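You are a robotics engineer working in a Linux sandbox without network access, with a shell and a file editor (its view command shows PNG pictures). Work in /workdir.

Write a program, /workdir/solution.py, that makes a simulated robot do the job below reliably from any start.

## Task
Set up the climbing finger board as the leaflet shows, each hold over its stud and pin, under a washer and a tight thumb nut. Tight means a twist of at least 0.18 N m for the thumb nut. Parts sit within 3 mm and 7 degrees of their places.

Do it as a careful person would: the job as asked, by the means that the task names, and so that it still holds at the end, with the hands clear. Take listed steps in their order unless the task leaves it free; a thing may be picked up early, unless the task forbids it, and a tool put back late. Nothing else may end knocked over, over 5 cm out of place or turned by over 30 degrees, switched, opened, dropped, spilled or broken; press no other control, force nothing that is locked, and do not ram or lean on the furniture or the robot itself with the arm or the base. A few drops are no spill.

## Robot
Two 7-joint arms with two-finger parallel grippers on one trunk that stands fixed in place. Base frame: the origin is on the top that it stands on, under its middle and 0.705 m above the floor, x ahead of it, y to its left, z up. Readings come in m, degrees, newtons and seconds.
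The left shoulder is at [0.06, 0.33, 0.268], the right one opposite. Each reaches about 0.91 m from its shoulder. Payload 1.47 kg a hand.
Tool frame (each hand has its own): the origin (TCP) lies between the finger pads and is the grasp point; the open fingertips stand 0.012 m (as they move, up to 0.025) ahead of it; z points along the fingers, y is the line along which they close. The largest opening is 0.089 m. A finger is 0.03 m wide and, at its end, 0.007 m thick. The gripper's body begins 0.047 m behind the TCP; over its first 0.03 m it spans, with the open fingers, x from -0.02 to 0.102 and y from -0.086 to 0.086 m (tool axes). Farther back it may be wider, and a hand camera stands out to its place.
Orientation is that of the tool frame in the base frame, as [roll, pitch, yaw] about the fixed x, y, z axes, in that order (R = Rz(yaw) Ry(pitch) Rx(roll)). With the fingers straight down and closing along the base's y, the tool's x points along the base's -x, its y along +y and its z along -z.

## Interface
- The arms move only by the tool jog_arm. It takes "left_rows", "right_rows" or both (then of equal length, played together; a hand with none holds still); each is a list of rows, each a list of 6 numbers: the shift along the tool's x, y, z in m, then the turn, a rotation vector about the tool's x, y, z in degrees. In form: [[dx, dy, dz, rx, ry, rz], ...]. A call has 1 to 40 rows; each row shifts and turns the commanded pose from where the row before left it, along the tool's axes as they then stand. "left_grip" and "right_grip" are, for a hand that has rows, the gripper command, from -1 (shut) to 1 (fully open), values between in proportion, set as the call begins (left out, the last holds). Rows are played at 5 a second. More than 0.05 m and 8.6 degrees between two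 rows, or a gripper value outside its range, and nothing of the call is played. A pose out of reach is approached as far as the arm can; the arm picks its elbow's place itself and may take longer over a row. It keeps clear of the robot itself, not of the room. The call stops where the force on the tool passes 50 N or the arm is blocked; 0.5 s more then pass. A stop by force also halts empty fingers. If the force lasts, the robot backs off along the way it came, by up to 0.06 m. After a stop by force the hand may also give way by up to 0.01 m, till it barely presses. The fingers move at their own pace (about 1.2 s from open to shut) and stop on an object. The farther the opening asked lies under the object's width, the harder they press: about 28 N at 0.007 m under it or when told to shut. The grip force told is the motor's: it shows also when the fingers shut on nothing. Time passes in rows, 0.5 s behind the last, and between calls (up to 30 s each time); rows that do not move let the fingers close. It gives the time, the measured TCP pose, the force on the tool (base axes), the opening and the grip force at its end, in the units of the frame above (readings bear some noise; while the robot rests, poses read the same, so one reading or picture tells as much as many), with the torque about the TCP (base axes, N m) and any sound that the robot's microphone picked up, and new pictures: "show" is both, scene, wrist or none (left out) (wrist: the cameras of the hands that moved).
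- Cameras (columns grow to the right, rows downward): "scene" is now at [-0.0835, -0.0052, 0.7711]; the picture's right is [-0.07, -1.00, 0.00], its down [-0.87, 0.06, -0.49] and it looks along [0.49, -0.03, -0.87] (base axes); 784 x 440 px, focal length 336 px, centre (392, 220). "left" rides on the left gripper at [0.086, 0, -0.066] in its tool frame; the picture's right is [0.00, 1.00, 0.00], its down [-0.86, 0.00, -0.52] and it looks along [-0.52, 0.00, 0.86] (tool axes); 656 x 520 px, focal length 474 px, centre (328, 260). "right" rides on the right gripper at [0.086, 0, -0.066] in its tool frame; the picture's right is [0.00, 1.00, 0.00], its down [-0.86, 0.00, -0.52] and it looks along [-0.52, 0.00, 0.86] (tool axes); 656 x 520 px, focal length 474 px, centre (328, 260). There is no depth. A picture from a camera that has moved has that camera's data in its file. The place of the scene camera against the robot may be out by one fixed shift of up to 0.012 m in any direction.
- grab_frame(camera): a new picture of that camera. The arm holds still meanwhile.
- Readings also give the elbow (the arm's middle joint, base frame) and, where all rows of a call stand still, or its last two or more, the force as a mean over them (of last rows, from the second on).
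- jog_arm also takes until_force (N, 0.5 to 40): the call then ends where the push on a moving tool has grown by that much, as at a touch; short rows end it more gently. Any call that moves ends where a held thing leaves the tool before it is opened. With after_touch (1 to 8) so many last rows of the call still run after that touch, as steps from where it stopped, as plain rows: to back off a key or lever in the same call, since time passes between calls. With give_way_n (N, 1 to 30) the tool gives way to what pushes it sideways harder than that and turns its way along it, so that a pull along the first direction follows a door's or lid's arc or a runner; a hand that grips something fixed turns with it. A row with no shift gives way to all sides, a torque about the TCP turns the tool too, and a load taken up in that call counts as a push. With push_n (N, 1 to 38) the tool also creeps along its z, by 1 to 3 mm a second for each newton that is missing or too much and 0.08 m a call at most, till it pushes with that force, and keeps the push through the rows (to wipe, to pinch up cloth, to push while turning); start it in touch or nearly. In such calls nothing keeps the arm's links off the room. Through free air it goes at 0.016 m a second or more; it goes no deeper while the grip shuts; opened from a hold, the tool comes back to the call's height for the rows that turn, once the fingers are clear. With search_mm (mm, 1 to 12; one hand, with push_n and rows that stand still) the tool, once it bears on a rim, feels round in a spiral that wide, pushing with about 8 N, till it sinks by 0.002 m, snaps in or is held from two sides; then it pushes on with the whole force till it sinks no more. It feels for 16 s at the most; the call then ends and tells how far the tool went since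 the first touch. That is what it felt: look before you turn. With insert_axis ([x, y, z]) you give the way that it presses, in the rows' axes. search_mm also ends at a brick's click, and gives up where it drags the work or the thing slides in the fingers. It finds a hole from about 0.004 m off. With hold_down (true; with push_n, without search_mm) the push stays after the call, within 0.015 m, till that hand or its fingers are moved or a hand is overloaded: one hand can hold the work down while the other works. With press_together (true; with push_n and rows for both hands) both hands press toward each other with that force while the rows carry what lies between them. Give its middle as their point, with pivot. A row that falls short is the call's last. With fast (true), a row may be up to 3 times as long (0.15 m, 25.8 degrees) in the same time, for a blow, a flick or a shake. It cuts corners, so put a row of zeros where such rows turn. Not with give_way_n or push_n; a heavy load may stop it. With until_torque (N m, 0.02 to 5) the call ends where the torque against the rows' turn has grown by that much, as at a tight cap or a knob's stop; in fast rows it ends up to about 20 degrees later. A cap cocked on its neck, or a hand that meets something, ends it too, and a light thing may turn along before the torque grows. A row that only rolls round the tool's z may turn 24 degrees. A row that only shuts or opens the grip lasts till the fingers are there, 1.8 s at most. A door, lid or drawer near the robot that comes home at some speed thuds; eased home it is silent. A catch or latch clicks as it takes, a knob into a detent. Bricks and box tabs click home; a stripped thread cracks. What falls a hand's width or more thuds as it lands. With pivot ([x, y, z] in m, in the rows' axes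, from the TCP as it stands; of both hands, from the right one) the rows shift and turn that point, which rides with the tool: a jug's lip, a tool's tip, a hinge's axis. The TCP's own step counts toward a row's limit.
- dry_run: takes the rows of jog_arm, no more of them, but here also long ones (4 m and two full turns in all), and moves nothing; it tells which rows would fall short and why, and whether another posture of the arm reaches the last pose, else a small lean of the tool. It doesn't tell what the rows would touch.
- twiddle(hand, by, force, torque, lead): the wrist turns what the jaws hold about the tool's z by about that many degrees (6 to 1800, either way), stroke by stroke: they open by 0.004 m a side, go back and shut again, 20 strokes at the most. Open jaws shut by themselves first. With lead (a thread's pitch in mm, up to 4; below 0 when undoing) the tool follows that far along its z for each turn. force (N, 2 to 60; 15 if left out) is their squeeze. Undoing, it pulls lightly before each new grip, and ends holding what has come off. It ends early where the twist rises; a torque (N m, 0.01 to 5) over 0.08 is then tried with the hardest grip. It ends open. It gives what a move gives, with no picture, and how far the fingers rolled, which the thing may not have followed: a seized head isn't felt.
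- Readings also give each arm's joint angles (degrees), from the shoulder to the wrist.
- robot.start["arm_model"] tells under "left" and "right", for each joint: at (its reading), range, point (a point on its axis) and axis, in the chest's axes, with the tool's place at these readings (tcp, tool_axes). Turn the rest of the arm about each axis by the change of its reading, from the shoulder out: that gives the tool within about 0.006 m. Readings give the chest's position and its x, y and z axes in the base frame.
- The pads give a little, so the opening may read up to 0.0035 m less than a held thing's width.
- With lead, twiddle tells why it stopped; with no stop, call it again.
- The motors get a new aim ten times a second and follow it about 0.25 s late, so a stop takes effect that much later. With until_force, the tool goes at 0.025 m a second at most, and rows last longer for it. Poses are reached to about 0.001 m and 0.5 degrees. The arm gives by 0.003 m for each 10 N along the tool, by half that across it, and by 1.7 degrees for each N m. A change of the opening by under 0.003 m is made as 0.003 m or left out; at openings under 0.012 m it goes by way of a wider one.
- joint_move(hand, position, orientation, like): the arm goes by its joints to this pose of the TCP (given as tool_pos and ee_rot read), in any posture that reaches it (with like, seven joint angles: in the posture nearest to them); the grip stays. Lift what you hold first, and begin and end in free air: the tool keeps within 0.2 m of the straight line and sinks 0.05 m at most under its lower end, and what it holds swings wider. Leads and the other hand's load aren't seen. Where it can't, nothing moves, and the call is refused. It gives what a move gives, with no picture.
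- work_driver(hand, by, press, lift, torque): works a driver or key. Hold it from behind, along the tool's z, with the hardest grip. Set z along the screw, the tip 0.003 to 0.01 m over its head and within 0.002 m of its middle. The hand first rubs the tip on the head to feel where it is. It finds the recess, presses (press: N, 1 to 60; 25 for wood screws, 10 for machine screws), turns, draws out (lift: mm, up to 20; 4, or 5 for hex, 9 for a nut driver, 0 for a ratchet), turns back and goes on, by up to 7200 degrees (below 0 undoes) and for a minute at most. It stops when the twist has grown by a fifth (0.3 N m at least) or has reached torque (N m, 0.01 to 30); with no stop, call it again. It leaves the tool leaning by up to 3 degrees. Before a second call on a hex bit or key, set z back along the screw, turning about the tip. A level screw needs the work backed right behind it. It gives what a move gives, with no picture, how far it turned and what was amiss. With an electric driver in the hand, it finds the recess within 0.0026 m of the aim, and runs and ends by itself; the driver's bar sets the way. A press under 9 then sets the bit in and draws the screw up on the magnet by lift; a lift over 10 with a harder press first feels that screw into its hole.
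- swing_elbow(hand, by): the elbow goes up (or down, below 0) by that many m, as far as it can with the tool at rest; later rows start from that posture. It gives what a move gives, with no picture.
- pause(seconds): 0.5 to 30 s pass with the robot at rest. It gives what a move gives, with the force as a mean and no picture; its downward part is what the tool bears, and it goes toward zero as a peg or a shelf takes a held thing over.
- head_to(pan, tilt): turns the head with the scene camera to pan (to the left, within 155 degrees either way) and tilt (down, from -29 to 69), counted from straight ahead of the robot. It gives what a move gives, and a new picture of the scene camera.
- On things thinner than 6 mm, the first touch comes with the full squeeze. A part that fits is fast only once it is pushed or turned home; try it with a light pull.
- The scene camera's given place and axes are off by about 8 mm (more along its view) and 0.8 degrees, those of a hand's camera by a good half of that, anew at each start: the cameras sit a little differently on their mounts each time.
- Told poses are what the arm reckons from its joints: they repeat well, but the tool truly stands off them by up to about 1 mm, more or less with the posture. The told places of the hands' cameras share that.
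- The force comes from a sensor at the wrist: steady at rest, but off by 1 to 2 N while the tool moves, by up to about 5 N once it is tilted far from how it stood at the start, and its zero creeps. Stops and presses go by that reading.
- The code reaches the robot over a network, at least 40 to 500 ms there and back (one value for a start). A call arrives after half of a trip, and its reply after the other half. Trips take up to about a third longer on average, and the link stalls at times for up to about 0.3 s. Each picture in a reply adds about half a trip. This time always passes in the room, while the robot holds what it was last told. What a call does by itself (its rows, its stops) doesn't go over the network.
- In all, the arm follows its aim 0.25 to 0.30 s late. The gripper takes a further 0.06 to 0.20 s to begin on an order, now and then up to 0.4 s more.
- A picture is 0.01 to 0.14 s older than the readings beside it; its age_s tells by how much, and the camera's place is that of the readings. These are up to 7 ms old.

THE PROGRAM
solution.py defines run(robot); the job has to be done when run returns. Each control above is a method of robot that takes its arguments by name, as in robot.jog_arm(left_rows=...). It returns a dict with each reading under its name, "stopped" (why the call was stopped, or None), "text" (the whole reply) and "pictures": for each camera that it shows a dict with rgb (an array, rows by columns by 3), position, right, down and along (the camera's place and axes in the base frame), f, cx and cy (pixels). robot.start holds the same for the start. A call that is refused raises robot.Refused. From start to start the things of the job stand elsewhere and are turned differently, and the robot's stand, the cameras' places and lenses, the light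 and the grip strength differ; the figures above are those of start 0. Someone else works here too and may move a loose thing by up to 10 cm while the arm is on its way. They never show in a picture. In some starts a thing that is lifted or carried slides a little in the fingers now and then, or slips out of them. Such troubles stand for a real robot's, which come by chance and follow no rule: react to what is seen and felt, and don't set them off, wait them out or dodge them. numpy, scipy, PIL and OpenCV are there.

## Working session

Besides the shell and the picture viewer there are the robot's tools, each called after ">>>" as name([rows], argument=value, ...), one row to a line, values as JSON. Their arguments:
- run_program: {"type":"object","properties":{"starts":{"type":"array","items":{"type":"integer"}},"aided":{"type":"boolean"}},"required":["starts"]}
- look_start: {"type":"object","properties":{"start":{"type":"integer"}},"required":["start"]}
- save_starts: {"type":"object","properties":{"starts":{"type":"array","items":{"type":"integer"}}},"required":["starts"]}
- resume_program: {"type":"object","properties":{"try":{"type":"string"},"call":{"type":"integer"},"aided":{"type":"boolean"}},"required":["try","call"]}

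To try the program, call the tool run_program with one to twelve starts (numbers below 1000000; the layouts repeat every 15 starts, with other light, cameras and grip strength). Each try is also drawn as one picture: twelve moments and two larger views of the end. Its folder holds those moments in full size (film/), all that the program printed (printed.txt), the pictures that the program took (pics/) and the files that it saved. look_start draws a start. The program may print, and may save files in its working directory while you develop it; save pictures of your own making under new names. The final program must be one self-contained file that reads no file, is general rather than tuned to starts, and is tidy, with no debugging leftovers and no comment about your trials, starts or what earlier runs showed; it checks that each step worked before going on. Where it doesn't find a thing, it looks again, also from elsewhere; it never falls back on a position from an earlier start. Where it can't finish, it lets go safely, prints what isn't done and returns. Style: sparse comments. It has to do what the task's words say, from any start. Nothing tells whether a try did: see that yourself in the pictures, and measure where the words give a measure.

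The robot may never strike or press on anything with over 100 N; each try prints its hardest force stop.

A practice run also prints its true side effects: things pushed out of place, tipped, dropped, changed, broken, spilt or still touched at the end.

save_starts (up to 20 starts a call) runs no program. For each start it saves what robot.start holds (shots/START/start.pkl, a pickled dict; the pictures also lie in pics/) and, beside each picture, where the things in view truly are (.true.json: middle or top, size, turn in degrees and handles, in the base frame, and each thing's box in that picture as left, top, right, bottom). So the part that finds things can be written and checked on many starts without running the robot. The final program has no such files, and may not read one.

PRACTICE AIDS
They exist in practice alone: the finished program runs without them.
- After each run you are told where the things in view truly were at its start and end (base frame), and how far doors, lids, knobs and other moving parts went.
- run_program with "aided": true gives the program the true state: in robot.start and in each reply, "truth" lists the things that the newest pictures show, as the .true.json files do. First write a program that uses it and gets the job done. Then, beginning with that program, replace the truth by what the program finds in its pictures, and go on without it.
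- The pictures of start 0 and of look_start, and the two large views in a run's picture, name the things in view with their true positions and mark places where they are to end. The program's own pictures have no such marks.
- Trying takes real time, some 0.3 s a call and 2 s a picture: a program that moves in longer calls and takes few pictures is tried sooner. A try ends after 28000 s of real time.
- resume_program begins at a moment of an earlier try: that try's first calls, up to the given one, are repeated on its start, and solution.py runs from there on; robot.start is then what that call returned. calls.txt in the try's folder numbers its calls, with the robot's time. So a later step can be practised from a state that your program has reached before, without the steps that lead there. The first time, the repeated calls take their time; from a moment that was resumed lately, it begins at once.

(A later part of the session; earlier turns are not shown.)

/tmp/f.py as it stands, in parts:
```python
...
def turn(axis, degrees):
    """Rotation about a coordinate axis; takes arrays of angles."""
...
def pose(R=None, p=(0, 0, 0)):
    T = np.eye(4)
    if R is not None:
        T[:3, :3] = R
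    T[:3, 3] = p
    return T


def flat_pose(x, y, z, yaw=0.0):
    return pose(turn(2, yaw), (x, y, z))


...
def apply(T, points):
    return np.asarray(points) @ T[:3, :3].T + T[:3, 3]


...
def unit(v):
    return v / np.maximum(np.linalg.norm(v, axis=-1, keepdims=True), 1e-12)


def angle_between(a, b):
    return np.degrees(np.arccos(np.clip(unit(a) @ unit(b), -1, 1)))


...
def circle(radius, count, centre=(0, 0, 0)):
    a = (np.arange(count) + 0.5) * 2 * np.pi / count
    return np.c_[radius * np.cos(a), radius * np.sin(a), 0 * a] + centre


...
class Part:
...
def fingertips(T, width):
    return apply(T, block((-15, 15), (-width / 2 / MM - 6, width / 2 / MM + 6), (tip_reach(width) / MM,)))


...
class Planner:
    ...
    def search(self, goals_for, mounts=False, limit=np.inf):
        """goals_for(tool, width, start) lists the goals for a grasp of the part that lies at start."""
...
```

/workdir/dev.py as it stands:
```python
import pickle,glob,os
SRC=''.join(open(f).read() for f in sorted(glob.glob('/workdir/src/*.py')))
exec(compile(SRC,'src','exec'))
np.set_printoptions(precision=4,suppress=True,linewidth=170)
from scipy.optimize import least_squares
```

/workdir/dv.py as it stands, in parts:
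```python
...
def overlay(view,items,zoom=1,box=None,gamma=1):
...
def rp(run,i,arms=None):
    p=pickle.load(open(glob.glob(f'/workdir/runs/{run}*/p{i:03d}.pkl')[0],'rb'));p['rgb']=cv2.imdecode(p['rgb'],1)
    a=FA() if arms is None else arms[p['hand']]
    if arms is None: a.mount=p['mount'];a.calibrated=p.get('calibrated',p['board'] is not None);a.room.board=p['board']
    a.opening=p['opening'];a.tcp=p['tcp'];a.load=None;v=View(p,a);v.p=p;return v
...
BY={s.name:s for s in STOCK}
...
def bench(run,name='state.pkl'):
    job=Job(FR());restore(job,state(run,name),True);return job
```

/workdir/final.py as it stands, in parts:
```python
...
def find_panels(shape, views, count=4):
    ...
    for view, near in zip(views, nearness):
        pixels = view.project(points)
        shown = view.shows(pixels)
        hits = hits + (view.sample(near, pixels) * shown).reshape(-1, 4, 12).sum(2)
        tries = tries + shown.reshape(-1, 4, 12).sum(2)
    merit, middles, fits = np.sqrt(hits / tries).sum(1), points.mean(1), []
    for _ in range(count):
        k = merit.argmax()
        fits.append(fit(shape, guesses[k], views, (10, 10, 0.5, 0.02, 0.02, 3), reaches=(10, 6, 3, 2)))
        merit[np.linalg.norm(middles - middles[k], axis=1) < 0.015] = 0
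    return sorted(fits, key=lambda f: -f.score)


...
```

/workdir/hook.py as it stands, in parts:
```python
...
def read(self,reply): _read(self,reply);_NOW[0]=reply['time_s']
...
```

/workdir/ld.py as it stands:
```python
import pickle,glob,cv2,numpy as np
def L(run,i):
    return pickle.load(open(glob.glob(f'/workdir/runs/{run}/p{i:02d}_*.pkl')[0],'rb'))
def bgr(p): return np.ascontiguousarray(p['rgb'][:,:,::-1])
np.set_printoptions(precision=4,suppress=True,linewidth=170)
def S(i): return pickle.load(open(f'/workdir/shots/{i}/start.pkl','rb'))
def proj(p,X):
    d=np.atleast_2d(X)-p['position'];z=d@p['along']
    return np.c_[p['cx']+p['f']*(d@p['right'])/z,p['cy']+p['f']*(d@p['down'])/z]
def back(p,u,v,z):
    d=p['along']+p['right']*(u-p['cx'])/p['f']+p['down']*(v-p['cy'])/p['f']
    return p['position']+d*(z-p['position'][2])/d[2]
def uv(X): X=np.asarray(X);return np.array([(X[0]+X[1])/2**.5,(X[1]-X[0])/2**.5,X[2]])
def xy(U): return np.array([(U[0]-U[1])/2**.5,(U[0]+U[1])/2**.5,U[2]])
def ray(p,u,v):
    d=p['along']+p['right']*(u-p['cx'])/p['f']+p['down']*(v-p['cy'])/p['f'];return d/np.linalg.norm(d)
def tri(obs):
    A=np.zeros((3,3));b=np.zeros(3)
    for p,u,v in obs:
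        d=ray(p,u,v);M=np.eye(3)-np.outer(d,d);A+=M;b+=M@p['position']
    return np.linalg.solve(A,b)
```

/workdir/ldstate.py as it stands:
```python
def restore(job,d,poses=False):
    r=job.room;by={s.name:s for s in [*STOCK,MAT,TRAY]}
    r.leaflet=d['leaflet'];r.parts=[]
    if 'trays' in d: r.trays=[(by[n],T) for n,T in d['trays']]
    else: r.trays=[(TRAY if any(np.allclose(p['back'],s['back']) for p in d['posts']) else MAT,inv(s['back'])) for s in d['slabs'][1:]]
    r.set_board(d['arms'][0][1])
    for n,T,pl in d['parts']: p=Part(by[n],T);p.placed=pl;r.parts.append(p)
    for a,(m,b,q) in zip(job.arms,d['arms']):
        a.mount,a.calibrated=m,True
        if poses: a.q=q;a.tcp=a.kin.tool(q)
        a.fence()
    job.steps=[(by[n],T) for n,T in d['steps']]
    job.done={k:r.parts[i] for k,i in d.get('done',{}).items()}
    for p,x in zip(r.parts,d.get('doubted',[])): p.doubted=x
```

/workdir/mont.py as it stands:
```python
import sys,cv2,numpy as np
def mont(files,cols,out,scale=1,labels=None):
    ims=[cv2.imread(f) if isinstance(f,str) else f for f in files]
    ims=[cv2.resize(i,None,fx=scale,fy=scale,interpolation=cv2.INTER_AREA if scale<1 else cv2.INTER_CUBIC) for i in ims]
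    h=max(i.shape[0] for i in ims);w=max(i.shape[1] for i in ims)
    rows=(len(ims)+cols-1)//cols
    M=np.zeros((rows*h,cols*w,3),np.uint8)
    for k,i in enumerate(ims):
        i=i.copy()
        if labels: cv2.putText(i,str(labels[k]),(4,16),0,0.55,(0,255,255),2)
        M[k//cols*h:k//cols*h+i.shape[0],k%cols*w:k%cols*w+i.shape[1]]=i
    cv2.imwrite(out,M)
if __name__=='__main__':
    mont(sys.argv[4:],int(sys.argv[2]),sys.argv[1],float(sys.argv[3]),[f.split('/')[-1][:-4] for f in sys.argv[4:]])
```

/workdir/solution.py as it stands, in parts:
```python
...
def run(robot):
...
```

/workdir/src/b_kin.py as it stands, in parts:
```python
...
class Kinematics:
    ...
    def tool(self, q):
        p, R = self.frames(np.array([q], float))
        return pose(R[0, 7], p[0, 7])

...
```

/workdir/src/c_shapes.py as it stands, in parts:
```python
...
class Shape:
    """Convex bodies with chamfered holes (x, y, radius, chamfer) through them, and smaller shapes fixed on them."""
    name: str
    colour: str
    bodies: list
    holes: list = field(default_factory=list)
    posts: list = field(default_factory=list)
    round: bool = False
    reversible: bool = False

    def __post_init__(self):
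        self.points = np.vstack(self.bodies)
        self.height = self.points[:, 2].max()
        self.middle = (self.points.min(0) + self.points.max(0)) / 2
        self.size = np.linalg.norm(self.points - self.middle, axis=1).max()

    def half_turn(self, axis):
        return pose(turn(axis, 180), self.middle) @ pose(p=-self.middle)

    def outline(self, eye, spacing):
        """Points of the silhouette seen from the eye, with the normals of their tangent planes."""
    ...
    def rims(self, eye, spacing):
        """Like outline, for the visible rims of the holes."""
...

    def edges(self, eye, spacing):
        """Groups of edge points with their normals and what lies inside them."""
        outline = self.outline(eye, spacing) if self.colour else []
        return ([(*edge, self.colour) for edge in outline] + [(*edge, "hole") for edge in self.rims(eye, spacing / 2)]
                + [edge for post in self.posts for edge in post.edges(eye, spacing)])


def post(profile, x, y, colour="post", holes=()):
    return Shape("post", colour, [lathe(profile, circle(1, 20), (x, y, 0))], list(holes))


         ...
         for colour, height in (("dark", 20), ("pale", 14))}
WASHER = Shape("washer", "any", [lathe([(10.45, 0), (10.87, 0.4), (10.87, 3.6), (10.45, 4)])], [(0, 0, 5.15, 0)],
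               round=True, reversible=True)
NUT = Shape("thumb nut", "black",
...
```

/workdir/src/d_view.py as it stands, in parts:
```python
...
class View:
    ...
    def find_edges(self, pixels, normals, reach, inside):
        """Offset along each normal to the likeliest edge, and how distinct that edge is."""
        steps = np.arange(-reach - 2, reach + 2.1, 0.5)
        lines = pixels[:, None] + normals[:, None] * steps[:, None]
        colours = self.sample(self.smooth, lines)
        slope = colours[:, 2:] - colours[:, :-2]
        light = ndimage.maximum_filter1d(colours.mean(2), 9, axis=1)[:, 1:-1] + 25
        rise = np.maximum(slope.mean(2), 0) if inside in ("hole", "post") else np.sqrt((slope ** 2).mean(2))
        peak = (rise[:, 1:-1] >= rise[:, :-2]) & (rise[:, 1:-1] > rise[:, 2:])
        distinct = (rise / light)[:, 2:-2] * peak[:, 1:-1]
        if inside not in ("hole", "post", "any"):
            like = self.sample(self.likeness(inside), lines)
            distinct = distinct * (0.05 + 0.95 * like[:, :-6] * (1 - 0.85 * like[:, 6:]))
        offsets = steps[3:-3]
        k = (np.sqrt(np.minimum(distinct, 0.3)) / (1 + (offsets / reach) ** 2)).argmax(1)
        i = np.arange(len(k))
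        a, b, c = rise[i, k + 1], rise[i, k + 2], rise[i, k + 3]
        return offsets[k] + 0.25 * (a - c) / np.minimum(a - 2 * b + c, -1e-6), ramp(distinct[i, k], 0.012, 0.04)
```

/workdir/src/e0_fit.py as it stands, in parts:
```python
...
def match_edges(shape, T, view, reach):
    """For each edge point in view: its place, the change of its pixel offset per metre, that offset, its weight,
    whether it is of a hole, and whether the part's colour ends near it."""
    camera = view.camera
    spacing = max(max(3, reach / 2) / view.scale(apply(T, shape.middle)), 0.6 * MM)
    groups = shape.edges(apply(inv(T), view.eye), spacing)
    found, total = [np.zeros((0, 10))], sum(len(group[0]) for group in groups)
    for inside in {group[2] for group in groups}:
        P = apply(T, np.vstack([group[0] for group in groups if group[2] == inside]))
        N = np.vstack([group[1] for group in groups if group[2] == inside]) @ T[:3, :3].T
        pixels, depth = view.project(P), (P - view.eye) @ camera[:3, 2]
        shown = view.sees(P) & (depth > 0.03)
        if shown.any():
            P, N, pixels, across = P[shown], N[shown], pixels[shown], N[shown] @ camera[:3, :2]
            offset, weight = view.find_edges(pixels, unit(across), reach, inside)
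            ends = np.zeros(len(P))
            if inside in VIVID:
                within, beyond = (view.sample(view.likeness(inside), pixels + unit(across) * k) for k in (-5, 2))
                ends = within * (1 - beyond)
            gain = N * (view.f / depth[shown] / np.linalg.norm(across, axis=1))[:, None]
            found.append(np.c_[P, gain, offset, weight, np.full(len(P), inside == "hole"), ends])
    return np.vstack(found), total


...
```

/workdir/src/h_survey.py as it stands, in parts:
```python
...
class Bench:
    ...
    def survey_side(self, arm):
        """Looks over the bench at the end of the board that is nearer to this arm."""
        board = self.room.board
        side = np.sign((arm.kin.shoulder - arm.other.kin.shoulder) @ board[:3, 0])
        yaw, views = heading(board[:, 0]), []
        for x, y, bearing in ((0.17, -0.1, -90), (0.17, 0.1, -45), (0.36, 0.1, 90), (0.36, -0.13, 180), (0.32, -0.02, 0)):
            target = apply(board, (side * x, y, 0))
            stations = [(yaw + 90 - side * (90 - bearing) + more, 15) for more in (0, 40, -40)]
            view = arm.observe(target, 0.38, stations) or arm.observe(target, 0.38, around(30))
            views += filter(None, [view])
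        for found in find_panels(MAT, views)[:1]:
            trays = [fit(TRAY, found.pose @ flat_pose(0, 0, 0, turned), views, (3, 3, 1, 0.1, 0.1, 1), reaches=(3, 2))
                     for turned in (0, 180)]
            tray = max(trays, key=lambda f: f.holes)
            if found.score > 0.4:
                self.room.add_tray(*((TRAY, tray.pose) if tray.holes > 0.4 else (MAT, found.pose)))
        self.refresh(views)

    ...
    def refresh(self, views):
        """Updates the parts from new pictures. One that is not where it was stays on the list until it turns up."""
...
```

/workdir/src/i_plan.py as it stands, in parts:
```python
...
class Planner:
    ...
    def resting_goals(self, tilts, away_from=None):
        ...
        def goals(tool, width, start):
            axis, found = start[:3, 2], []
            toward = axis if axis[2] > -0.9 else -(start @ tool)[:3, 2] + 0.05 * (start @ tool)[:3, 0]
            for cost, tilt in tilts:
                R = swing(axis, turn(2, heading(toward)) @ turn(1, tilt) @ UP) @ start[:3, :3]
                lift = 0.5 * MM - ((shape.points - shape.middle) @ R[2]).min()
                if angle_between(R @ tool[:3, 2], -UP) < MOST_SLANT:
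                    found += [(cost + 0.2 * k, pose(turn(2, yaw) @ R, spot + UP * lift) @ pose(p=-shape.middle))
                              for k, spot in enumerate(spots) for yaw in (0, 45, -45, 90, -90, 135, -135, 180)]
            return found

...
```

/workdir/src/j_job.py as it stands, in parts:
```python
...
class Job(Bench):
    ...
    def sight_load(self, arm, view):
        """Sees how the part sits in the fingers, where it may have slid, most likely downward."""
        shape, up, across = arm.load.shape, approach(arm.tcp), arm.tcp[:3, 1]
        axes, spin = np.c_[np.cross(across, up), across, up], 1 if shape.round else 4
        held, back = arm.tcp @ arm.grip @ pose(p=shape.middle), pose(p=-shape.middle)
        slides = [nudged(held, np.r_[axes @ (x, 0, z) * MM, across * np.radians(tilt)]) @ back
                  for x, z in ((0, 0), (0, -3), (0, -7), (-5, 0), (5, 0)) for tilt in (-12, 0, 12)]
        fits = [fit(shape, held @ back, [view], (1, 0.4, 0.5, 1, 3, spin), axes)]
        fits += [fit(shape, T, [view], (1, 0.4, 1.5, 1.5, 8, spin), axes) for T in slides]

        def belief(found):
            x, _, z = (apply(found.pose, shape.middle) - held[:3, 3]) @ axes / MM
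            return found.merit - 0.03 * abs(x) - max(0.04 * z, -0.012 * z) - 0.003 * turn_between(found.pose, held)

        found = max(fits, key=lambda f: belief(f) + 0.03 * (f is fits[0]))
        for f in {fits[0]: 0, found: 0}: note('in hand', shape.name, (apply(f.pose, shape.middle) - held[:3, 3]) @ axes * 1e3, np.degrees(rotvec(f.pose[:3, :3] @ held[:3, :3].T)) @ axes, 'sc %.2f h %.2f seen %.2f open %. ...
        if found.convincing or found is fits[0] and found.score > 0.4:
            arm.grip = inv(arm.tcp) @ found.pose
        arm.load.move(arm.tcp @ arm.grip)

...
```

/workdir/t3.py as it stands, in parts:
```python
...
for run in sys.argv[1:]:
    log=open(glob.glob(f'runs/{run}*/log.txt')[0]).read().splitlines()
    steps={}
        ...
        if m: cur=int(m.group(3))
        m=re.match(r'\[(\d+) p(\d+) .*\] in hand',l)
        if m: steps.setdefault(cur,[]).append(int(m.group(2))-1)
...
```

View /workdir/v/a.png

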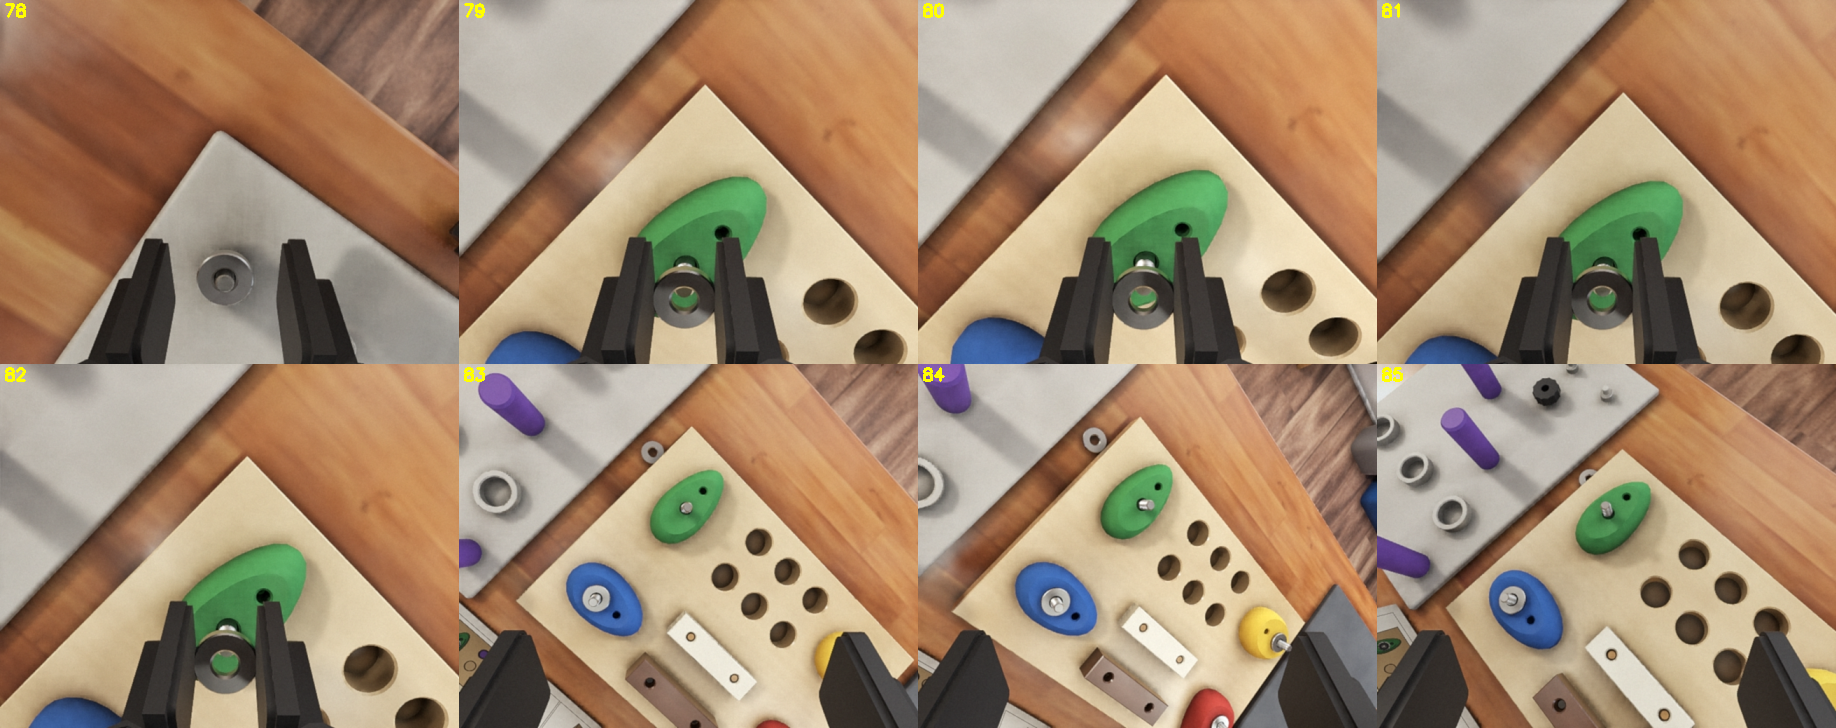

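```bash
cd /workdir && cat > ed.py <<'E'
def sub(f,a,b):
    f='src/'+f+'.py';s=open(f).read();assert s.count(a)==1,(f,a,s.count(a));open(f,'w').write(s.replace(a,b))
def between(f,a,b,new):
    f='src/'+f+'.py';s=open(f).read();assert s.count(a)==1,(f,a,s.count(a));i=s.index(a);j=s.index(b,i) if b else len(s);open(f,'w').write(s[:i]+new+s[j:])
E
python - <<'E'
from ed import *
sub('i_plan','''                lift = 0.5 * MM - ((shape.points - shape.middle) @ R[2]).min()
                if angle_between(R @ tool[:3, 2], -UP) < MOST_SLANT:
                    found += [(cost + 0.2 * k, pose(turn(2, yaw) @ R, spot + UP * lift) @ pose(p=-shape.middle))
                              for k, spot in enumerate(spots) for yaw in (0, 45, -45, 90, -90, 135, -135, 180)]
''','''                own, tips = (-((p - shape.middle) @ R[2]).min() for p in (shape.points, fingertips(tool, width)))
                drop = max(tips + MM - own, 0.5 * MM)
                if angle_between(R @ tool[:3, 2], -UP) < MOST_SLANT and drop < 8 * MM:
                    found += [(cost + 0.2 * k + 400 * drop,
                               pose(turn(2, yaw) @ R, spot + UP * (own + drop)) @ pose(p=-shape.middle))
                              for k, spot in enumerate(spots) for yaw in (0, 45, -45, 90, -90, 135, -135, 180)]
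''')
E
grep -c SLIP runs/01[3-8]*/log.txt | grep -v ":0"
cat > t6.py <<'E'
exec(open('dv.py').read())
import re
msgs=[]
def note(*a): msgs.append(a)
class A: pass
def go(run,kinds):
    log=open(glob.glob(f'runs/{run}*/log.txt')[0]).read().splitlines();first=False;out=[]
    for n,l in enumerate(log):
        if ' lifted ' in l: first=True
        m=re.match(r'\[(\d+) p(\d+) .*\] in hand',l)
        if m and first:
            first=False;i=int(m.group(2))-1;v=rp(run,i);sh=BY[v.p['load']]
            if sh.name.split()[-1] not in kinds: continue
            a=v.arm;a.load=Part(sh,np.eye(4));a.grip=v.p['grip'];g=a.tcp@a.grip
            Job.sight_load(None,a,v)
            d=msgs[-1];e=''
            for l2 in log[n:n+12]:
                m=re.search(r'left (\S+) F.*p\[\S+ \S+ (\S+)\]',l2)
                if m: e+=' '+m.group(2)
            old=[re.search(r'in hand .*? (\[.*?\])',x).group(1) for x in log[n:n+2] if 'in hand' in x][-1]
            print(run[-2:],i,sh.name[-6:],'old',re.sub(' +',' ',old),'new',d[2].round(1),'tilt %.0f'%d[3][1],d[4][:14])
for r in sys.argv[2:]: go('018_start'+r,sys.argv[1].split(','))
E
python t6.py washer,nut 25 26 27 28 29 32 34 35
```

```text
runs/016_start21/log.txt:1
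runs/016_start24/log.txt:1
runs/018_start30/log.txt:1
25 58 washer old [ 0.05 -0.26 0.29] new [ 0.  -0.3  0.3] tilt 0 sc 0.85 h 0.79
25 64 washer old [ 0.09 -0.25 0.12] new [ 0.  -0.2  0.2] tilt 1 sc 0.73 h 0.65
25 70 washer old [ 0.52 -0.27 0.2 ] new [ 0.5 -0.3  0.2] tilt -1 sc 0.68 h 0.51
25 76 washer old [-0.02 -0.31 0.15] new [ 1.2 -0.3 -1.1] tilt 6 sc 0.79 h 0.68
25 82 mb nut old [ 1.03 -0.1 -0.72] new [ 0.5 -0.1 -0.2] tilt -1 sc 0.75 h 0.77
25 89 mb nut old [-0.17 -0.24 -0.27] new [-0.2 -0.2 -0.2] tilt 0 sc 0.83 h 0.88
25 96 mb nut old [ 0.24 -0.34 -4.12] new [ 0.1 -0.3 -4. ] tilt -2 sc 0.82 h 0.90
25 103 mb nut old [-0.01 -0.32 -0.45] new [-0.1 -0.3 -0.3] tilt -0 sc 0.86 h 0.99
26 60 washer old [-0.2 -0.25 0.3 ] new [-0.1 -0.2  0.2] tilt 0 sc 0.94 h 0.90
26 68 washer old [ 0.05 -0.26 0.03] new [ 0.  -0.3  0.1] tilt -1 sc 0.83 h 0.72
26 76 washer old [-0.23 -0.24 0.39] new [-0.2 -0.2  0.4] tilt 2 sc 0.72 h 0.57
26 83 washer old [ 0.48 -0.24 0.2 ] new [ 0.6 -0.2  0.1] tilt 1 sc 0.71 h 0.84
26 91 mb nut old [-0.1 -0.09 -0.48] new [-0.2 -0.1 -0.3] tilt -1 sc 0.80 h 0.85
26 98 mb nut old [ 0.06 -0.24 -0.12] new [ 0.1 -0.3 -0.1] tilt 0 sc 0.93 h 1.00
26 105 mb nut old [ 1.23 -0.24 -3.87] new [ 0.1 -0.3 -2.8] tilt -1 sc 0.76 h 0.94
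26 113 mb nut old [-0.08 -0.27 1.46] new [-0.2 -0.4  1.4] tilt 4 sc 0.69 h 0.69
27 59 washer old [-0.07 0.02 0.05] new [-0.1  0.   0.1] tilt -0 sc 0.87 h 0.82
27 65 washer old [0.06 0.02 0.04] new [0.  0.  0.1] tilt -1 sc 0.76 h 0.62
27 72 washer old [-0.12 0.01 0.3 ] new [-0.1  0.   0.3] tilt 2 sc 0.72 h 0.59
27 78 washer old [ 2.04 0.02 -3.32] new [ 1.7  0.  -2.6] tilt -1 sc 0.83 h 0.79
27 87 washer old [0.06 0.03 0.04] new [-0.   0.   0.1] tilt -1 sc 0.96 h 0.99
27 93 mb nut old [ 0.13 0.08 -0.33] new [-0.   0.  -0.3] tilt -1 sc 0.72 h 0.98
27 100 mb nut old [ 1.5 0.01 -0.97] new [ 0.7 -0.  -0.2] tilt -2 sc 0.79 h 0.94
27 107 mb nut old [ 0.59 -0.06 -0.03] new [0.5 0.  0.1] tilt -0 sc 0.81 h 0.77
27 114 mb nut old [ 0.32 -0.21 0.34] new [ 0.5 -0.1 -0.8] tilt -3 sc 0.71 h 0.50
28 61 washer old [-0.12 0.03 0.2 ] new [-0.1  0.   0.2] tilt 0 sc 0.87 h 0.81
28 67 washer old [-0.39 0.01 0.25] new [-0.3  0.   0.2] tilt -0 sc 0.83 h 0.75
28 74 washer old [0.08 0.01 0.35] new [0.1 0.  0.3] tilt 2 sc 0.73 h 0.65
28 81 washer old [ 1.84 0.01 -3.21] new [ 0.4 -0.  -0.2] tilt 1 sc 0.79 h 0.70
28 91 washer old [-0.16 0.2 -0.06] new [-0.3  0.2  0. ] tilt 0 sc 0.93 h 1.00
28 97 mb nut old [-0.24 0.21 -0.02] new [-0.3  0.2  0. ] tilt 4 sc 0.64 h 0.85
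28 112 mb nut old [ 0.15 -0. -0.02] new [ 0.1  0.  -0. ] tilt 0 sc 0.87 h 0.92
28 119 mb nut old [ 1.9 -0.05 -1.51] new [ 2.  -0.  -1.6] tilt -2 sc 0.79 h 0.85
28 128 mb nut old [-0.24 -0.02 -3.91] new [-0.3  0.  -3.8] tilt 1 sc 0.87 h 0.84
29 60 washer old [-0.09 -0.01 0.12] new [-0.2 -0.   0.2] tilt 0 sc 0.74 h 0.61
29 72 washer old [-0.38 0.02 0.14] new [-0.4  0.   0.2] tilt 3 sc 0.79 h 0.72
29 78 washer old [-0. 0.01 -0.14] new [-0.1  0.  -0. ] tilt -1 sc 0.69 h 0.53
29 84 washer old [-0.23 0.03 -0.29] new [-0.2  0.2 -0.3] tilt 6 sc 0.50 h 0.31
29 90 mb nut old [ 0.29 -0.01 -0.35] new [ 0.2  0.  -0.2] tilt 0 sc 0.80 h 0.99
29 98 mb nut old [ 0.26 -0.13 -0.23] new [ 0.2 -0.1 -0.2] tilt 0 sc 0.68 h 0.79
29 105 mb nut old [ 0.97 0.11 -0.31] new [ 0.8  0.1 -0.2] tilt -1 sc 0.81 h 0.99
29 118 mb nut old [ 1.38 -0. -0.84] new [ 0.6  0.  -0.1] tilt 0 sc 0.81 h 0.93
32 58 washer old [ 0.11 -0.05 0.32] new [ 0.1 -0.   0.3] tilt 0 sc 0.92 h 0.87
32 66 washer old [-0.08 -0.05 0.15] new [-0.1 -0.1  0.1] tilt -1 sc 0.79 h 0.66
32 73 washer old [-0.06 -0.09 0.08] new [-0.1 -0.1  0.1] tilt 0 sc 0.55 h 0.29
32 79 washer old [ 0.56 -0.12 0.03] new [ 0.8 -0.  -0.1] tilt 1 sc 0.77 h 0.70
32 87 mb nut old [ 0.72 0.06 -0.47] new [ 0.4  0.  -0.1] tilt -0 sc 0.73 h 0.69
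32 94 mb nut old [ 1.56 0.01 -1.2 ] new [ 0.5 -0.  -0.2] tilt -1 sc 0.78 h 0.92
32 101 mb nut old [-0.3 0.42 -0.89] new [-0.3  0.   0.2] tilt -1 sc 0.59 h 0.25
32 108 mb nut old [-0.46 -0.13 0.56] new [-0.5 -0.1  0.3] tilt -2 sc 0.78 h 0.70
34 58 washer old [0.19 0.03 0.26] new [0.2 0.  0.3] tilt -2 sc 0.69 h 0.51
34 65 washer old [-0. 0.01 0.5 ] new [0.1 0.  0.5] tilt -0 sc 0.86 h 0.79
34 73 washer old [0.07 0.04 0.17] new [-0.   0.   0.2] tilt -0 sc 0.61 h 0.41
34 79 washer old [ 1.42 -0.09 -1.57] new [ 0. -0. -0.] tilt 1 sc 0.60 h 0.64
35 94 washer old [ 0.12 0.41 -0.22] new [-0.   0.4 -0.1] tilt -0 sc 0.74 h 0.59
35 100 washer old [ 0.41 0.36 -0.21] new [ 0.2  0.4 -0.1] tilt 0 sc 0.78 h 0.66
35 110 washer old [-0.42 0.44 -0.08] new [-0.5  0.5 -0.1] tilt 3 sc 0.54 h 0.35
35 119 washer old [-0.33 0.16 -5.25] new [-0.3  0.2 -5.2] tilt 26 sc 0.64 h 0.46
35 127 mb nut old [-0.2 0.39 -0.53] new [-0.2  0.4 -0.5] tilt -1 sc 0.85 h 0.99
35 134 mb nut old [ 2.13 0.22 -1.88] new [ 0.1  0.4 -0.3] tilt -1 sc 0.74 h 0.93
35 143 mb nut old [ 0.1 0.21 -0.55] new [-0.   0.2 -0.5] tilt 0 sc 0.65 h 0.65
```

```bash
cd /workdir && python - <<'E'
exec(open('dv.py').read())
ims=[]
for run,i in (('018_start25',76),('018_start27',78),('018_start28',119),('018_start29',84),('018_start32',73)):
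    v=rp(run,i);sh=BY[v.p['load']];a=v.arm;a.load=Part(sh,np.eye(4));a.grip=v.p['grip'];g=a.tcp@a.grip
    Job.sight_load(None,a,v);T=a.tcp@a.grip;c=apply(g,sh.middle)
    ims.append(np.vstack([overlay(v,it,2.5,(c,150,150),.7) for it in ([],[(sh,g)],[(sh,T)])]))
cv2.imwrite('v/a.png',np.hstack(ims))
E
```

```text
(no output)
```

View /workdir/v/a.png

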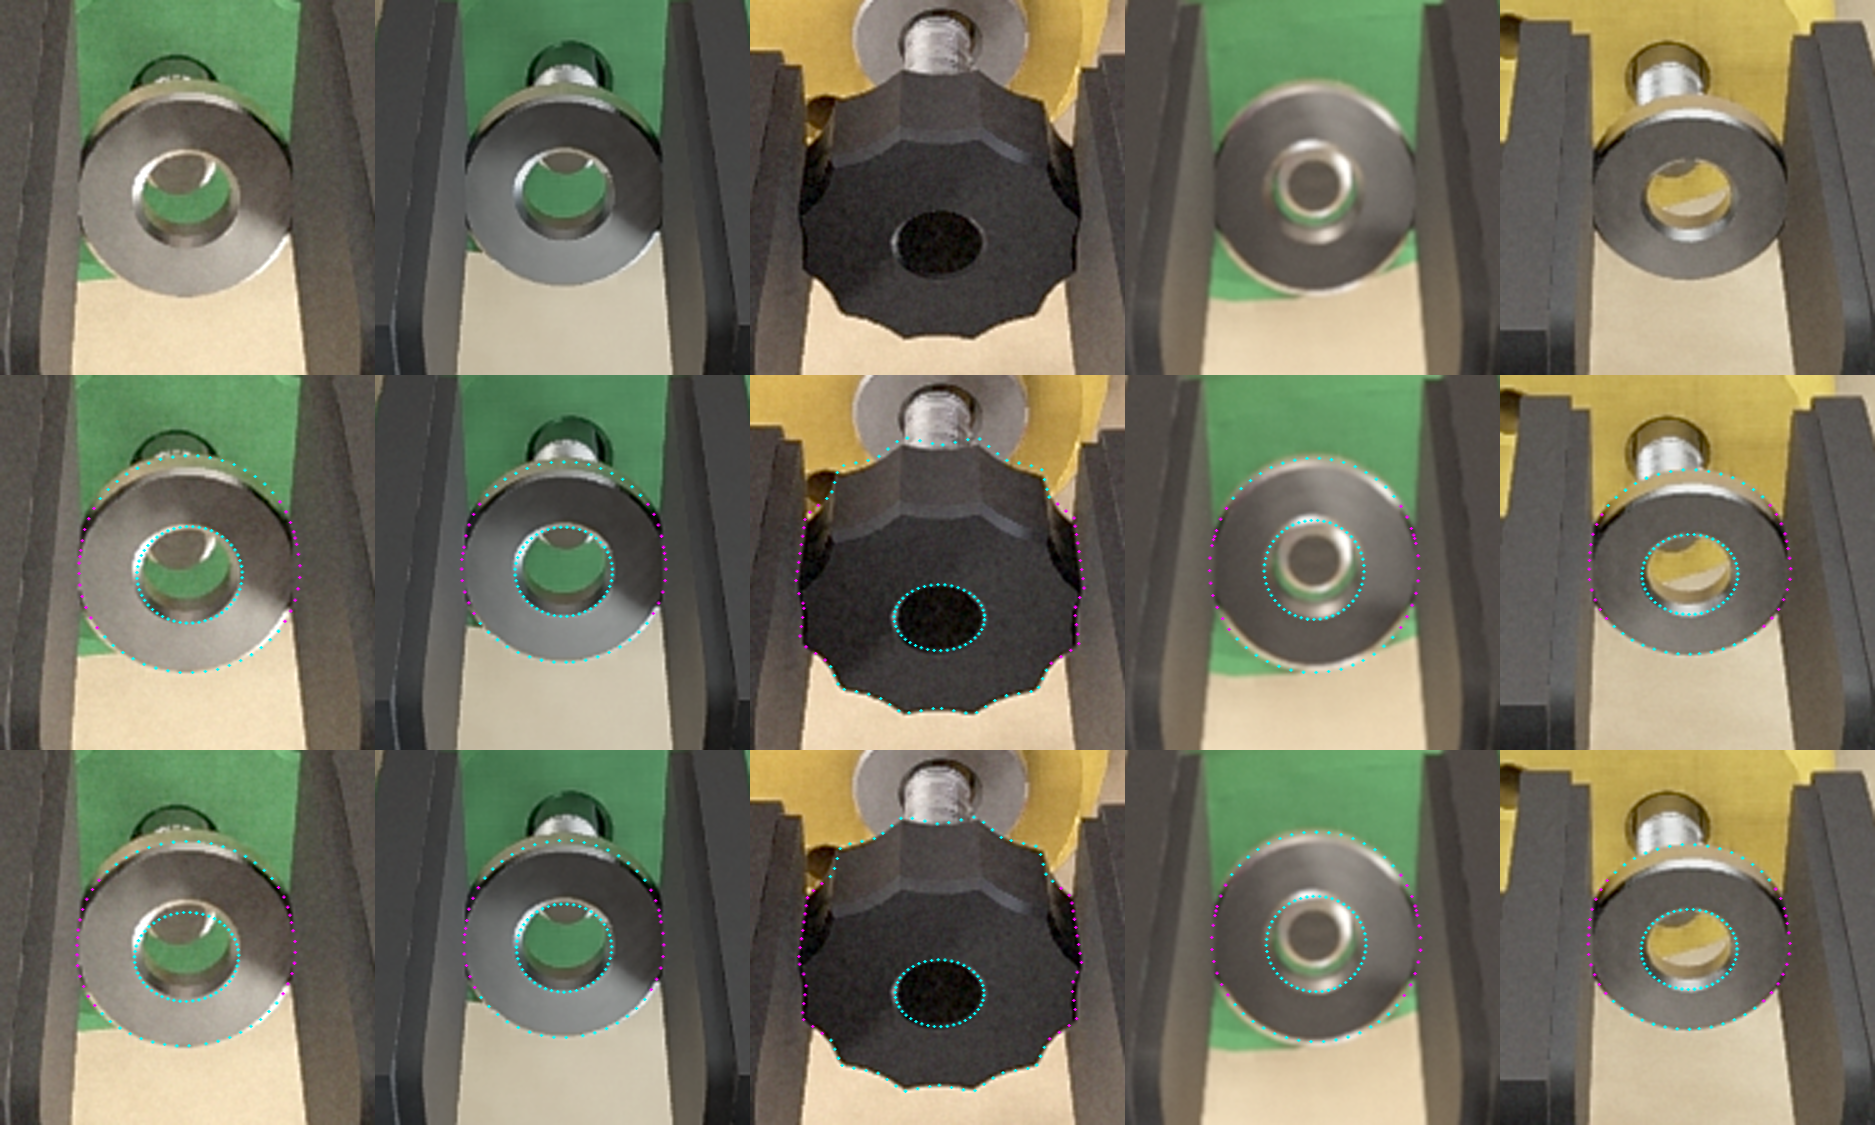

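```bash
cd /workdir && python - <<'E'
from ed import *
between('c_shapes','    def edges(self, eye, spacing):','def post(','''    def brim(self, eye, spacing):
        """Like outline, for the near edge of a shiny disc's face, which shows better than its silhouette."""
        radius, face = self.points[:, 0].max() - 0.25 * MM, self.height * (eye[2] > self.height)
        out = circle(1, int(2 * np.pi * radius / spacing) + 8)
        P = out * radius + UP * face
        near = (out * unit(eye - P)).sum(1) > 0.3
        N = unit(np.cross(np.cross(UP, out), P - eye))
        return P[near], (N * np.sign((N * out).sum(1))[:, None])[near]

    def edges(self, eye, spacing):
        """Groups of edge points with their normals and what lies inside them."""
        found = [(*edge, self.colour) for edge in self.outline(eye, spacing)] if self.colour else []
        found += [(*edge, "bore" if self.shiny else "hole") for edge in self.rims(eye, spacing / 2)]
        found += [(*self.brim(eye, spacing), "any")] if self.shiny else []
        return found + [edge for post in self.posts for edge in post.edges(eye, spacing)]


''')
sub('c_shapes',"    reversible: bool = False\n","    reversible: bool = False\n    shiny: bool = False\n")
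sub('c_shapes',"""[(0, 0, 5.15, 0)],
               round=True, reversible=True)""","""[(0, 0, 5.15, 0)],
               round=True, reversible=True, shiny=True)""")
sub('d_view','''if inside not in ("hole", "post", "any"):''','''if inside not in ("hole", "bore", "post", "any"):''')
sub('e0_fit','''np.full(len(P), inside == "hole")''','''np.full(len(P), inside in ("hole", "bore"))''')
sub('j_job',"(1, 0.4, 1.5, 1.5, 8, spin)","(0.5, 0.4, 2, 1.5, 8, spin)")
sub('j_job',"- 0.03 * abs(x)","- 0.05 * abs(x)")
E
python t6.py washer,nut 25 26 27 28 29 32 34 35 | awk '{ $1=$1 };1' | sed -E 's/old \[[^]]*\] new//; s/mb nut/N/; s/washer/W/; s/ +/ /g' | paste - - 
```

```text
25 58 W [ 0.1 -0.3 0.3] tilt 1 sc 0.92 h 0.91	25 64 W [-0.1 -0.4 0.2] tilt 1 sc 0.93 h 0.91
25 70 W [ 0.5 -0.3 0.3] tilt 1 sc 0.88 h 0.85	25 76 W [-0.2 -0.4 0.1] tilt 1 sc 0.93 h 0.99
25 82 N [ 0.5 -0.1 -0.2] tilt -1 sc 0.75 h 0.77	25 89 N [-0.2 -0.2 -0.2] tilt 0 sc 0.83 h 0.88
25 96 N [ 0.1 -0.3 -4. ] tilt -2 sc 0.82 h 0.90	25 103 N [-0.1 -0.3 -0.3] tilt -0 sc 0.86 h 0.99
26 60 W [-0.2 -0.3 0.4] tilt 1 sc 0.98 h 0.98	26 68 W [-0.1 -0.3 0.3] tilt 1 sc 0.95 h 0.90
26 76 W [-0.2 -0.2 0.2] tilt 1 sc 0.87 h 0.81	26 83 W [ 0.2 -0.2 0.3] tilt -0 sc 0.90 h 0.93
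26 91 N [-0.2 -0.1 -0.3] tilt -1 sc 0.80 h 0.85	26 98 N [ 0.1 -0.3 -0.1] tilt 0 sc 0.93 h 1.00
26 105 N [ 0.3 -0.3 -3. ] tilt -1 sc 0.78 h 0.94	26 113 N [-0. -0.3 1.5] tilt 2 sc 0.68 h 0.68
27 59 W [-0.2 0. 0.2] tilt 1 sc 0.92 h 0.90	27 65 W [-0. 0. 0.2] tilt 0 sc 0.93 h 0.90
27 72 W [-0.1 0. 0.3] tilt 2 sc 0.88 h 0.85	27 78 W [-0.4 0. 0.2] tilt 1 sc 0.96 h 0.98
27 87 W [-0. 0. 0.2] tilt -0 sc 0.96 h 0.99	27 93 N [-0. 0. -0.3] tilt -1 sc 0.72 h 0.98
27 100 N [ 0.7 -0. -0.2] tilt -2 sc 0.79 h 0.94	27 107 N [0.2 0.1 0.4] tilt -0 sc 0.84 h 0.82
27 114 N [ 0.4 -0.1 -0. ] tilt -3 sc 0.69 h 0.50	28 61 W [-0.1 0. 0.3] tilt 1 sc 0.96 h 0.94
28 67 W [-0.3 0. 0.2] tilt 1 sc 0.91 h 0.88	28 74 W [0.1 0. 0.3] tilt 2 sc 0.85 h 0.82
28 81 W [-0.2 0. 0.1] tilt -0 sc 0.85 h 0.92	28 91 W [-0.3 0.2 0.1] tilt 1 sc 0.94 h 1.00
28 97 N [-0.3 0.2 0. ] tilt 4 sc 0.64 h 0.85	28 112 N [ 0.1 0. -0. ] tilt 0 sc 0.87 h 0.92
28 119 N [ 0.6 -0. -0.1] tilt 0 sc 0.73 h 0.65	28 128 N [-0.3 -0. -3.9] tilt 1 sc 0.87 h 0.84
29 60 W [-0.2 -0.1 0.3] tilt 1 sc 0.91 h 0.86	29 72 W [-0.5 0. 0.2] tilt 3 sc 0.90 h 0.85
29 78 W [-0.2 -0. 0.1] tilt 1 sc 0.93 h 0.94	29 84 W [-0.4 -0. -0.1] tilt 2 sc 0.82 h 0.78
29 90 N [ 0.2 0. -0.2] tilt 0 sc 0.80 h 0.99	29 98 N [ 0.2 -0.1 -0.2] tilt 0 sc 0.68 h 0.79
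29 105 N [ 0.8 0.1 -0.2] tilt -1 sc 0.81 h 0.99	29 118 N [ 0.6 0. -0.1] tilt 0 sc 0.81 h 0.93
32 58 W [ 0.1 -0. 0.3] tilt 1 sc 0.95 h 0.94	32 66 W [-0.1 -0. 0.2] tilt 1 sc 0.93 h 0.90
32 73 W [-0. -0.1 0.1] tilt 1 sc 0.87 h 0.82	32 79 W [0.2 0. 0.2] tilt 0 sc 0.87 h 0.94
32 87 N [ 0.2 -0. 0. ] tilt 0 sc 0.75 h 0.70	32 94 N [ 0.5 -0. -0.2] tilt -1 sc 0.78 h 0.92
32 101 N [-0.3 0. 0.2] tilt -1 sc 0.59 h 0.25	32 108 N [-0.5 -0.1 0.3] tilt -2 sc 0.78 h 0.70
34 58 W [0. 0. 0.5] tilt 1 sc 0.90 h 0.87	34 65 W [0.1 0. 0.4] tilt 0 sc 0.93 h 0.93
34 73 W [0.1 0. 0.2] tilt -0 sc 0.87 h 0.89	34 79 W [-0.4 0. 0.2] tilt -0 sc 0.86 h 0.92
35 94 W [-0. 0.4 -0. ] tilt 1 sc 0.91 h 0.88	35 100 W [ 0.2 0.4 -0. ] tilt 1 sc 0.95 h 0.97
35 110 W [-0.5 0.5 -0.1] tilt 1 sc 0.91 h 0.92	35 119 W [-0.3 0.1 -5.2] tilt 26 sc 0.83 h 0.91
35 127 N [-0.2 0.4 -0.5] tilt -1 sc 0.85 h 0.99	35 134 N [ 0.1 0.4 -0.3] tilt -1 sc 0.74 h 0.93
35 143 N [-0. 0.2 -0.5] tilt 0 sc 0.65 h 0.65	
```

```bash
cd /workdir && ls runs/018_start34 | grep -v "^p[0-9]" | tr '\n' ' '; sed -n 1,12p runs/018_start34/log.txt | cut -c1-200; cat > t7.py <<'E'
exec(open('dv.py').read())
def survey_views(run):
    n=int(re.search(r' p(\d+) .*STEP 0',open(glob.glob(f'runs/{run}/log.txt')[0]).read()).group(1))
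    job=bench(run,'state0.pkl');arms={a.hand:a for a in job.arms};groups=[]
    V=[rp(run,i,arms) for i in range(n)]
    for hand in arms:
        groups.append([v for v in V if v.p['hand']==hand and v.p['calibrated']][-5:])
    return job,groups
import re
FITS=[]
_fp=find_parts
def find_parts(shape,views,others=()):
    r=_fp(shape,views,others);FITS.extend(r);return r
if __name__=='__main__':
  for run in sys.argv[1:]:
    job,groups=survey_views(run);job.room.parts=[];FITS.clear();t=time.time()
    for V in groups: job.refresh(V)
    out=[]
    for sh in STOCK:
        P=[p for p in job.room.parts if p.shape is sh]
        sc=lambda p:min(FITS,key=lambda f:np.linalg.norm(apply(f.pose,f.shape.middle)-p.middle)).score
        out.append(('!!!' if len(P)<STOCK[sh] else '')+sh.name[:3]+' '+','.join('%d'%(sc(p)*100)+('?' if p.doubted else '')+('@%.0f'%(apply(p.pose,sh.points)[:,2].min()*1e3) if sh is WASHER else '') for p in P))
    print(run[-7:],' '.join(out),'extra',len(FITS)-len(job.room.parts),'trays',[s.name for s,_ in job.room.trays],'%.0fs'%(time.time()-t),flush=True)
E
(python t7.py 018_start{25,26,27,28,29} 016_start{15,16,17,18,19} > v/o1.txt &  python t7.py 018_start{30,32,34,35,37} 016_start{20,21,22,23,24} > v/o2.txt; wait); cat v/o1.txt v/o2.txt
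```

```text
calls.txt film film.png log.txt pics printed.txt solution.py state.pkl state0.pkl state1.pkl state2.pkl state3.pkl state4.pkl state5.pkl state6.pkl state7.pkl state8.pkl state9.pkl [58 p26 t122 c49] STEP 0
[59 p26 t138 c50] PLAN dark rung True right cost 1.4 p[176.9 -69.0 36.9] r[180.0 0.0 -134.9] -> p[360.6 148.6 54.3] r[-180.0 0.0 -135.1] open 38
[62 p27 t144 c50] track dark rung p[174.4 -69.2 8.5] r[0.3 0.7 45.3] sc 0.75 h 0.99 seen 1.00 last 0.76 moved 2.5 turn 0.8
[64 p28 t148 c50] track dark rung p[175.0 -69.0 8.3] r[0.0 -0.0 45.2] sc 0.75 h 0.96 seen 1.00 last 0.78 moved 0.6 turn 0.8
[66 p28 t152 c50] closed 23.9 of 24.0 F [-0.2  0.2 -0.1] p[0.4 0.2 0.5] r[-0.2 0.2 -0.3]
[67 p28 t155 c50] lifted [-0.2 -0.2 -0.6]
[72 p29 t164 c50] in hand dark rung [-0.57 -0.18 -1.23] [ 0.27 -2.03 -0.03] sc 0.80 h 0.67 seen 0.55 open 23.9
[72 p29 t164 c50] in hand dark rung [-0.47 -0.06 -2.19] [ 0.13 -0.61  0.19] sc 0.92 h 0.91 seen 0.56 open 23.9
[72 p29 t164 c50] board p[416.5 93.2 -0.4] r[-0.1 -0.0 45.1] sc 0.93 seen 0.10
[74 p29 t168 c50] aimed p[0.1 0.0 0.3] r[0.2 0.0 0.1]
[74 p29 t168 c50] left 16.3 F [-0.2  0.4 -0.6] p[361.3 148.4 41.8] r[0.1 -0.0 45.2]
[75 p29 t171 c51] left 0.0 F [-1.4 -1.9  4.5] p[361.2 148.7 25.5] r[-0.2 -0.1 44.8]
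start25 dar 92 pal 94 red 98 blu 98 yel 99 gre 97 was 80@16,77@16,74@16,73@16 thu 96,94,93,92 peg 99,97,96 extra 5 trays ['mat', 'tray'] 37s
start26 dar 87 pal 97 red 97 blu 99 yel 99 gre 97 was 87@14,83@14,81@14,81@14 thu 99,97,98,96 peg 98,98,98 extra 5 trays ['mat', 'tray'] 42s
start27 dar 88 pal 99 red 99 blu 99 yel 99 gre 97 was 87@15,85@15,84@15,64@15 thu 98,98,97,97 peg 99,98,98 extra 5 trays ['mat', 'tray'] 34s
start28 dar 60 pal 89 red 99 blu 99 yel 99 gre 96 was 83@15,76@15,75@15,73@15 thu 97,96,92,86 peg 99,95,94 extra 9 trays ['mat', 'tray'] 37s
start29 dar 83 pal 89 red 99 blu 97 yel 99 gre 96 was 76@15,68@16,66@15,67@15 thu 98,96,97,78 peg 95,91,90 extra 7 trays ['mat', 'tray'] 35s
start30 dar 87 pal 77 red 99 blu 98 yel 99 gre 98 was 77@15,69@15,65@15,64@15 thu 95,96,80,74 peg 99,95,60 extra 4 trays ['mat', 'tray'] 38s
start32 dar 84 pal 91 red 97 blu 94 yel 98 gre 93 was 81@14,81@14,80@14,76@14 thu 98,97,93,88 peg 99,99,99 extra 3 trays ['mat', 'tray'] 38s
start34 dar 87 pal 98 red 98 blu 98 yel 99 gre 95 was 77@16,73@16,73@16,65@16 !!!thu 97,97,92 peg 99,99,99 extra 4 trays ['mat', 'tray'] 35s
start35 dar 94 pal 95 red 97 blu 89 !!!yel  gre 77 was 77@16,67@16,69@21,66@17 thu 85,80,72,59 peg 90,88,86 extra 5 trays ['mat', 'tray'] 37s
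start37 dar 69 pal 98 red 97 blu 99 yel 99 gre 95 was 81@14,79@15,74@15,75@14 thu 99,89,88,84 peg 99,99,98 extra 4 trays ['mat', 'tray'] 30sTraceback (most recent call last):
  File "/workdir/t7.py", line 16, in <module>
    job,groups=survey_views(run);job.room.parts=[];FITS.clear();t=time.time()
               ~~~~~~~~~~~~^^^^^
  File "/workdir/t7.py", line 7, in survey_views
    groups.append([v for v in V if v.p['hand']==hand and v.p['calibrated']][-5:])
                                                         ~~~^^^^^^^^^^^^^^
KeyError: 'calibrated'
Traceback (most recent call last):
  File "/workdir/t7.py", line 16, in <module>
    job,groups=survey_views(run);job.room.parts=[];FITS.clear();t=time.time()
               ~~~~~~~~~~~~^^^^^
  File "/workdir/t7.py", line 7, in survey_views
    groups.append([v for v in V if v.p['hand']==hand and v.p['calibrated']][-5:])
                                                         ~~~^^^^^^^^^^^^^^
KeyError: 'calibrated'
```

```bash
cd /workdir && python - <<'E'
from ed import *
sub('e1_find',"(10, 10, 0.5, 0.02, 0.02, 3), reaches=(10, 6, 3, 2))","(10, 10, 0.1, 0.02, 0.02, 3), reaches=(10, 6, 3, 2))")
sub('h_survey',"""            trays = [fit(TRAY, found.pose @ flat_pose(0, 0, 0, turned), views, (3, 3, 1, 0.1, 0.1, 1), reaches=(3, 2))
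                     for turned in (0, 180)]
            tray = max(trays, key=lambda f: f.holes)
""","""            tray = max((fit(TRAY, found.pose @ flat_pose(0, 0, 0, turned), views, (3, 3, 0.1, 0.02, 0.02, 1),
                            reaches=(3, 2)) for turned in (0, 180)), key=lambda f: f.holes)
""")
E
sed -i "s/v.p\['calibrated'\]\]/v.p.get('calibrated',1)]/" t7.py; python - <<'E'
import sys;sys.argv=['x']
exec(open('t7.py').read())
job,G=survey_views('018_start34');ims=[v.rgb[:,:,::-1].copy() for v in G[1]]
job,G=survey_views('018_start35');ims+=[v.rgb[:,:,::-1].copy() for v in G[0]]
ims+=[v.rgb[:,:,::-1].copy() for v in G[1]]
mont(ims,5,'v/a.png',.58,list(range(15)))
E
```

```text
(no output)
```

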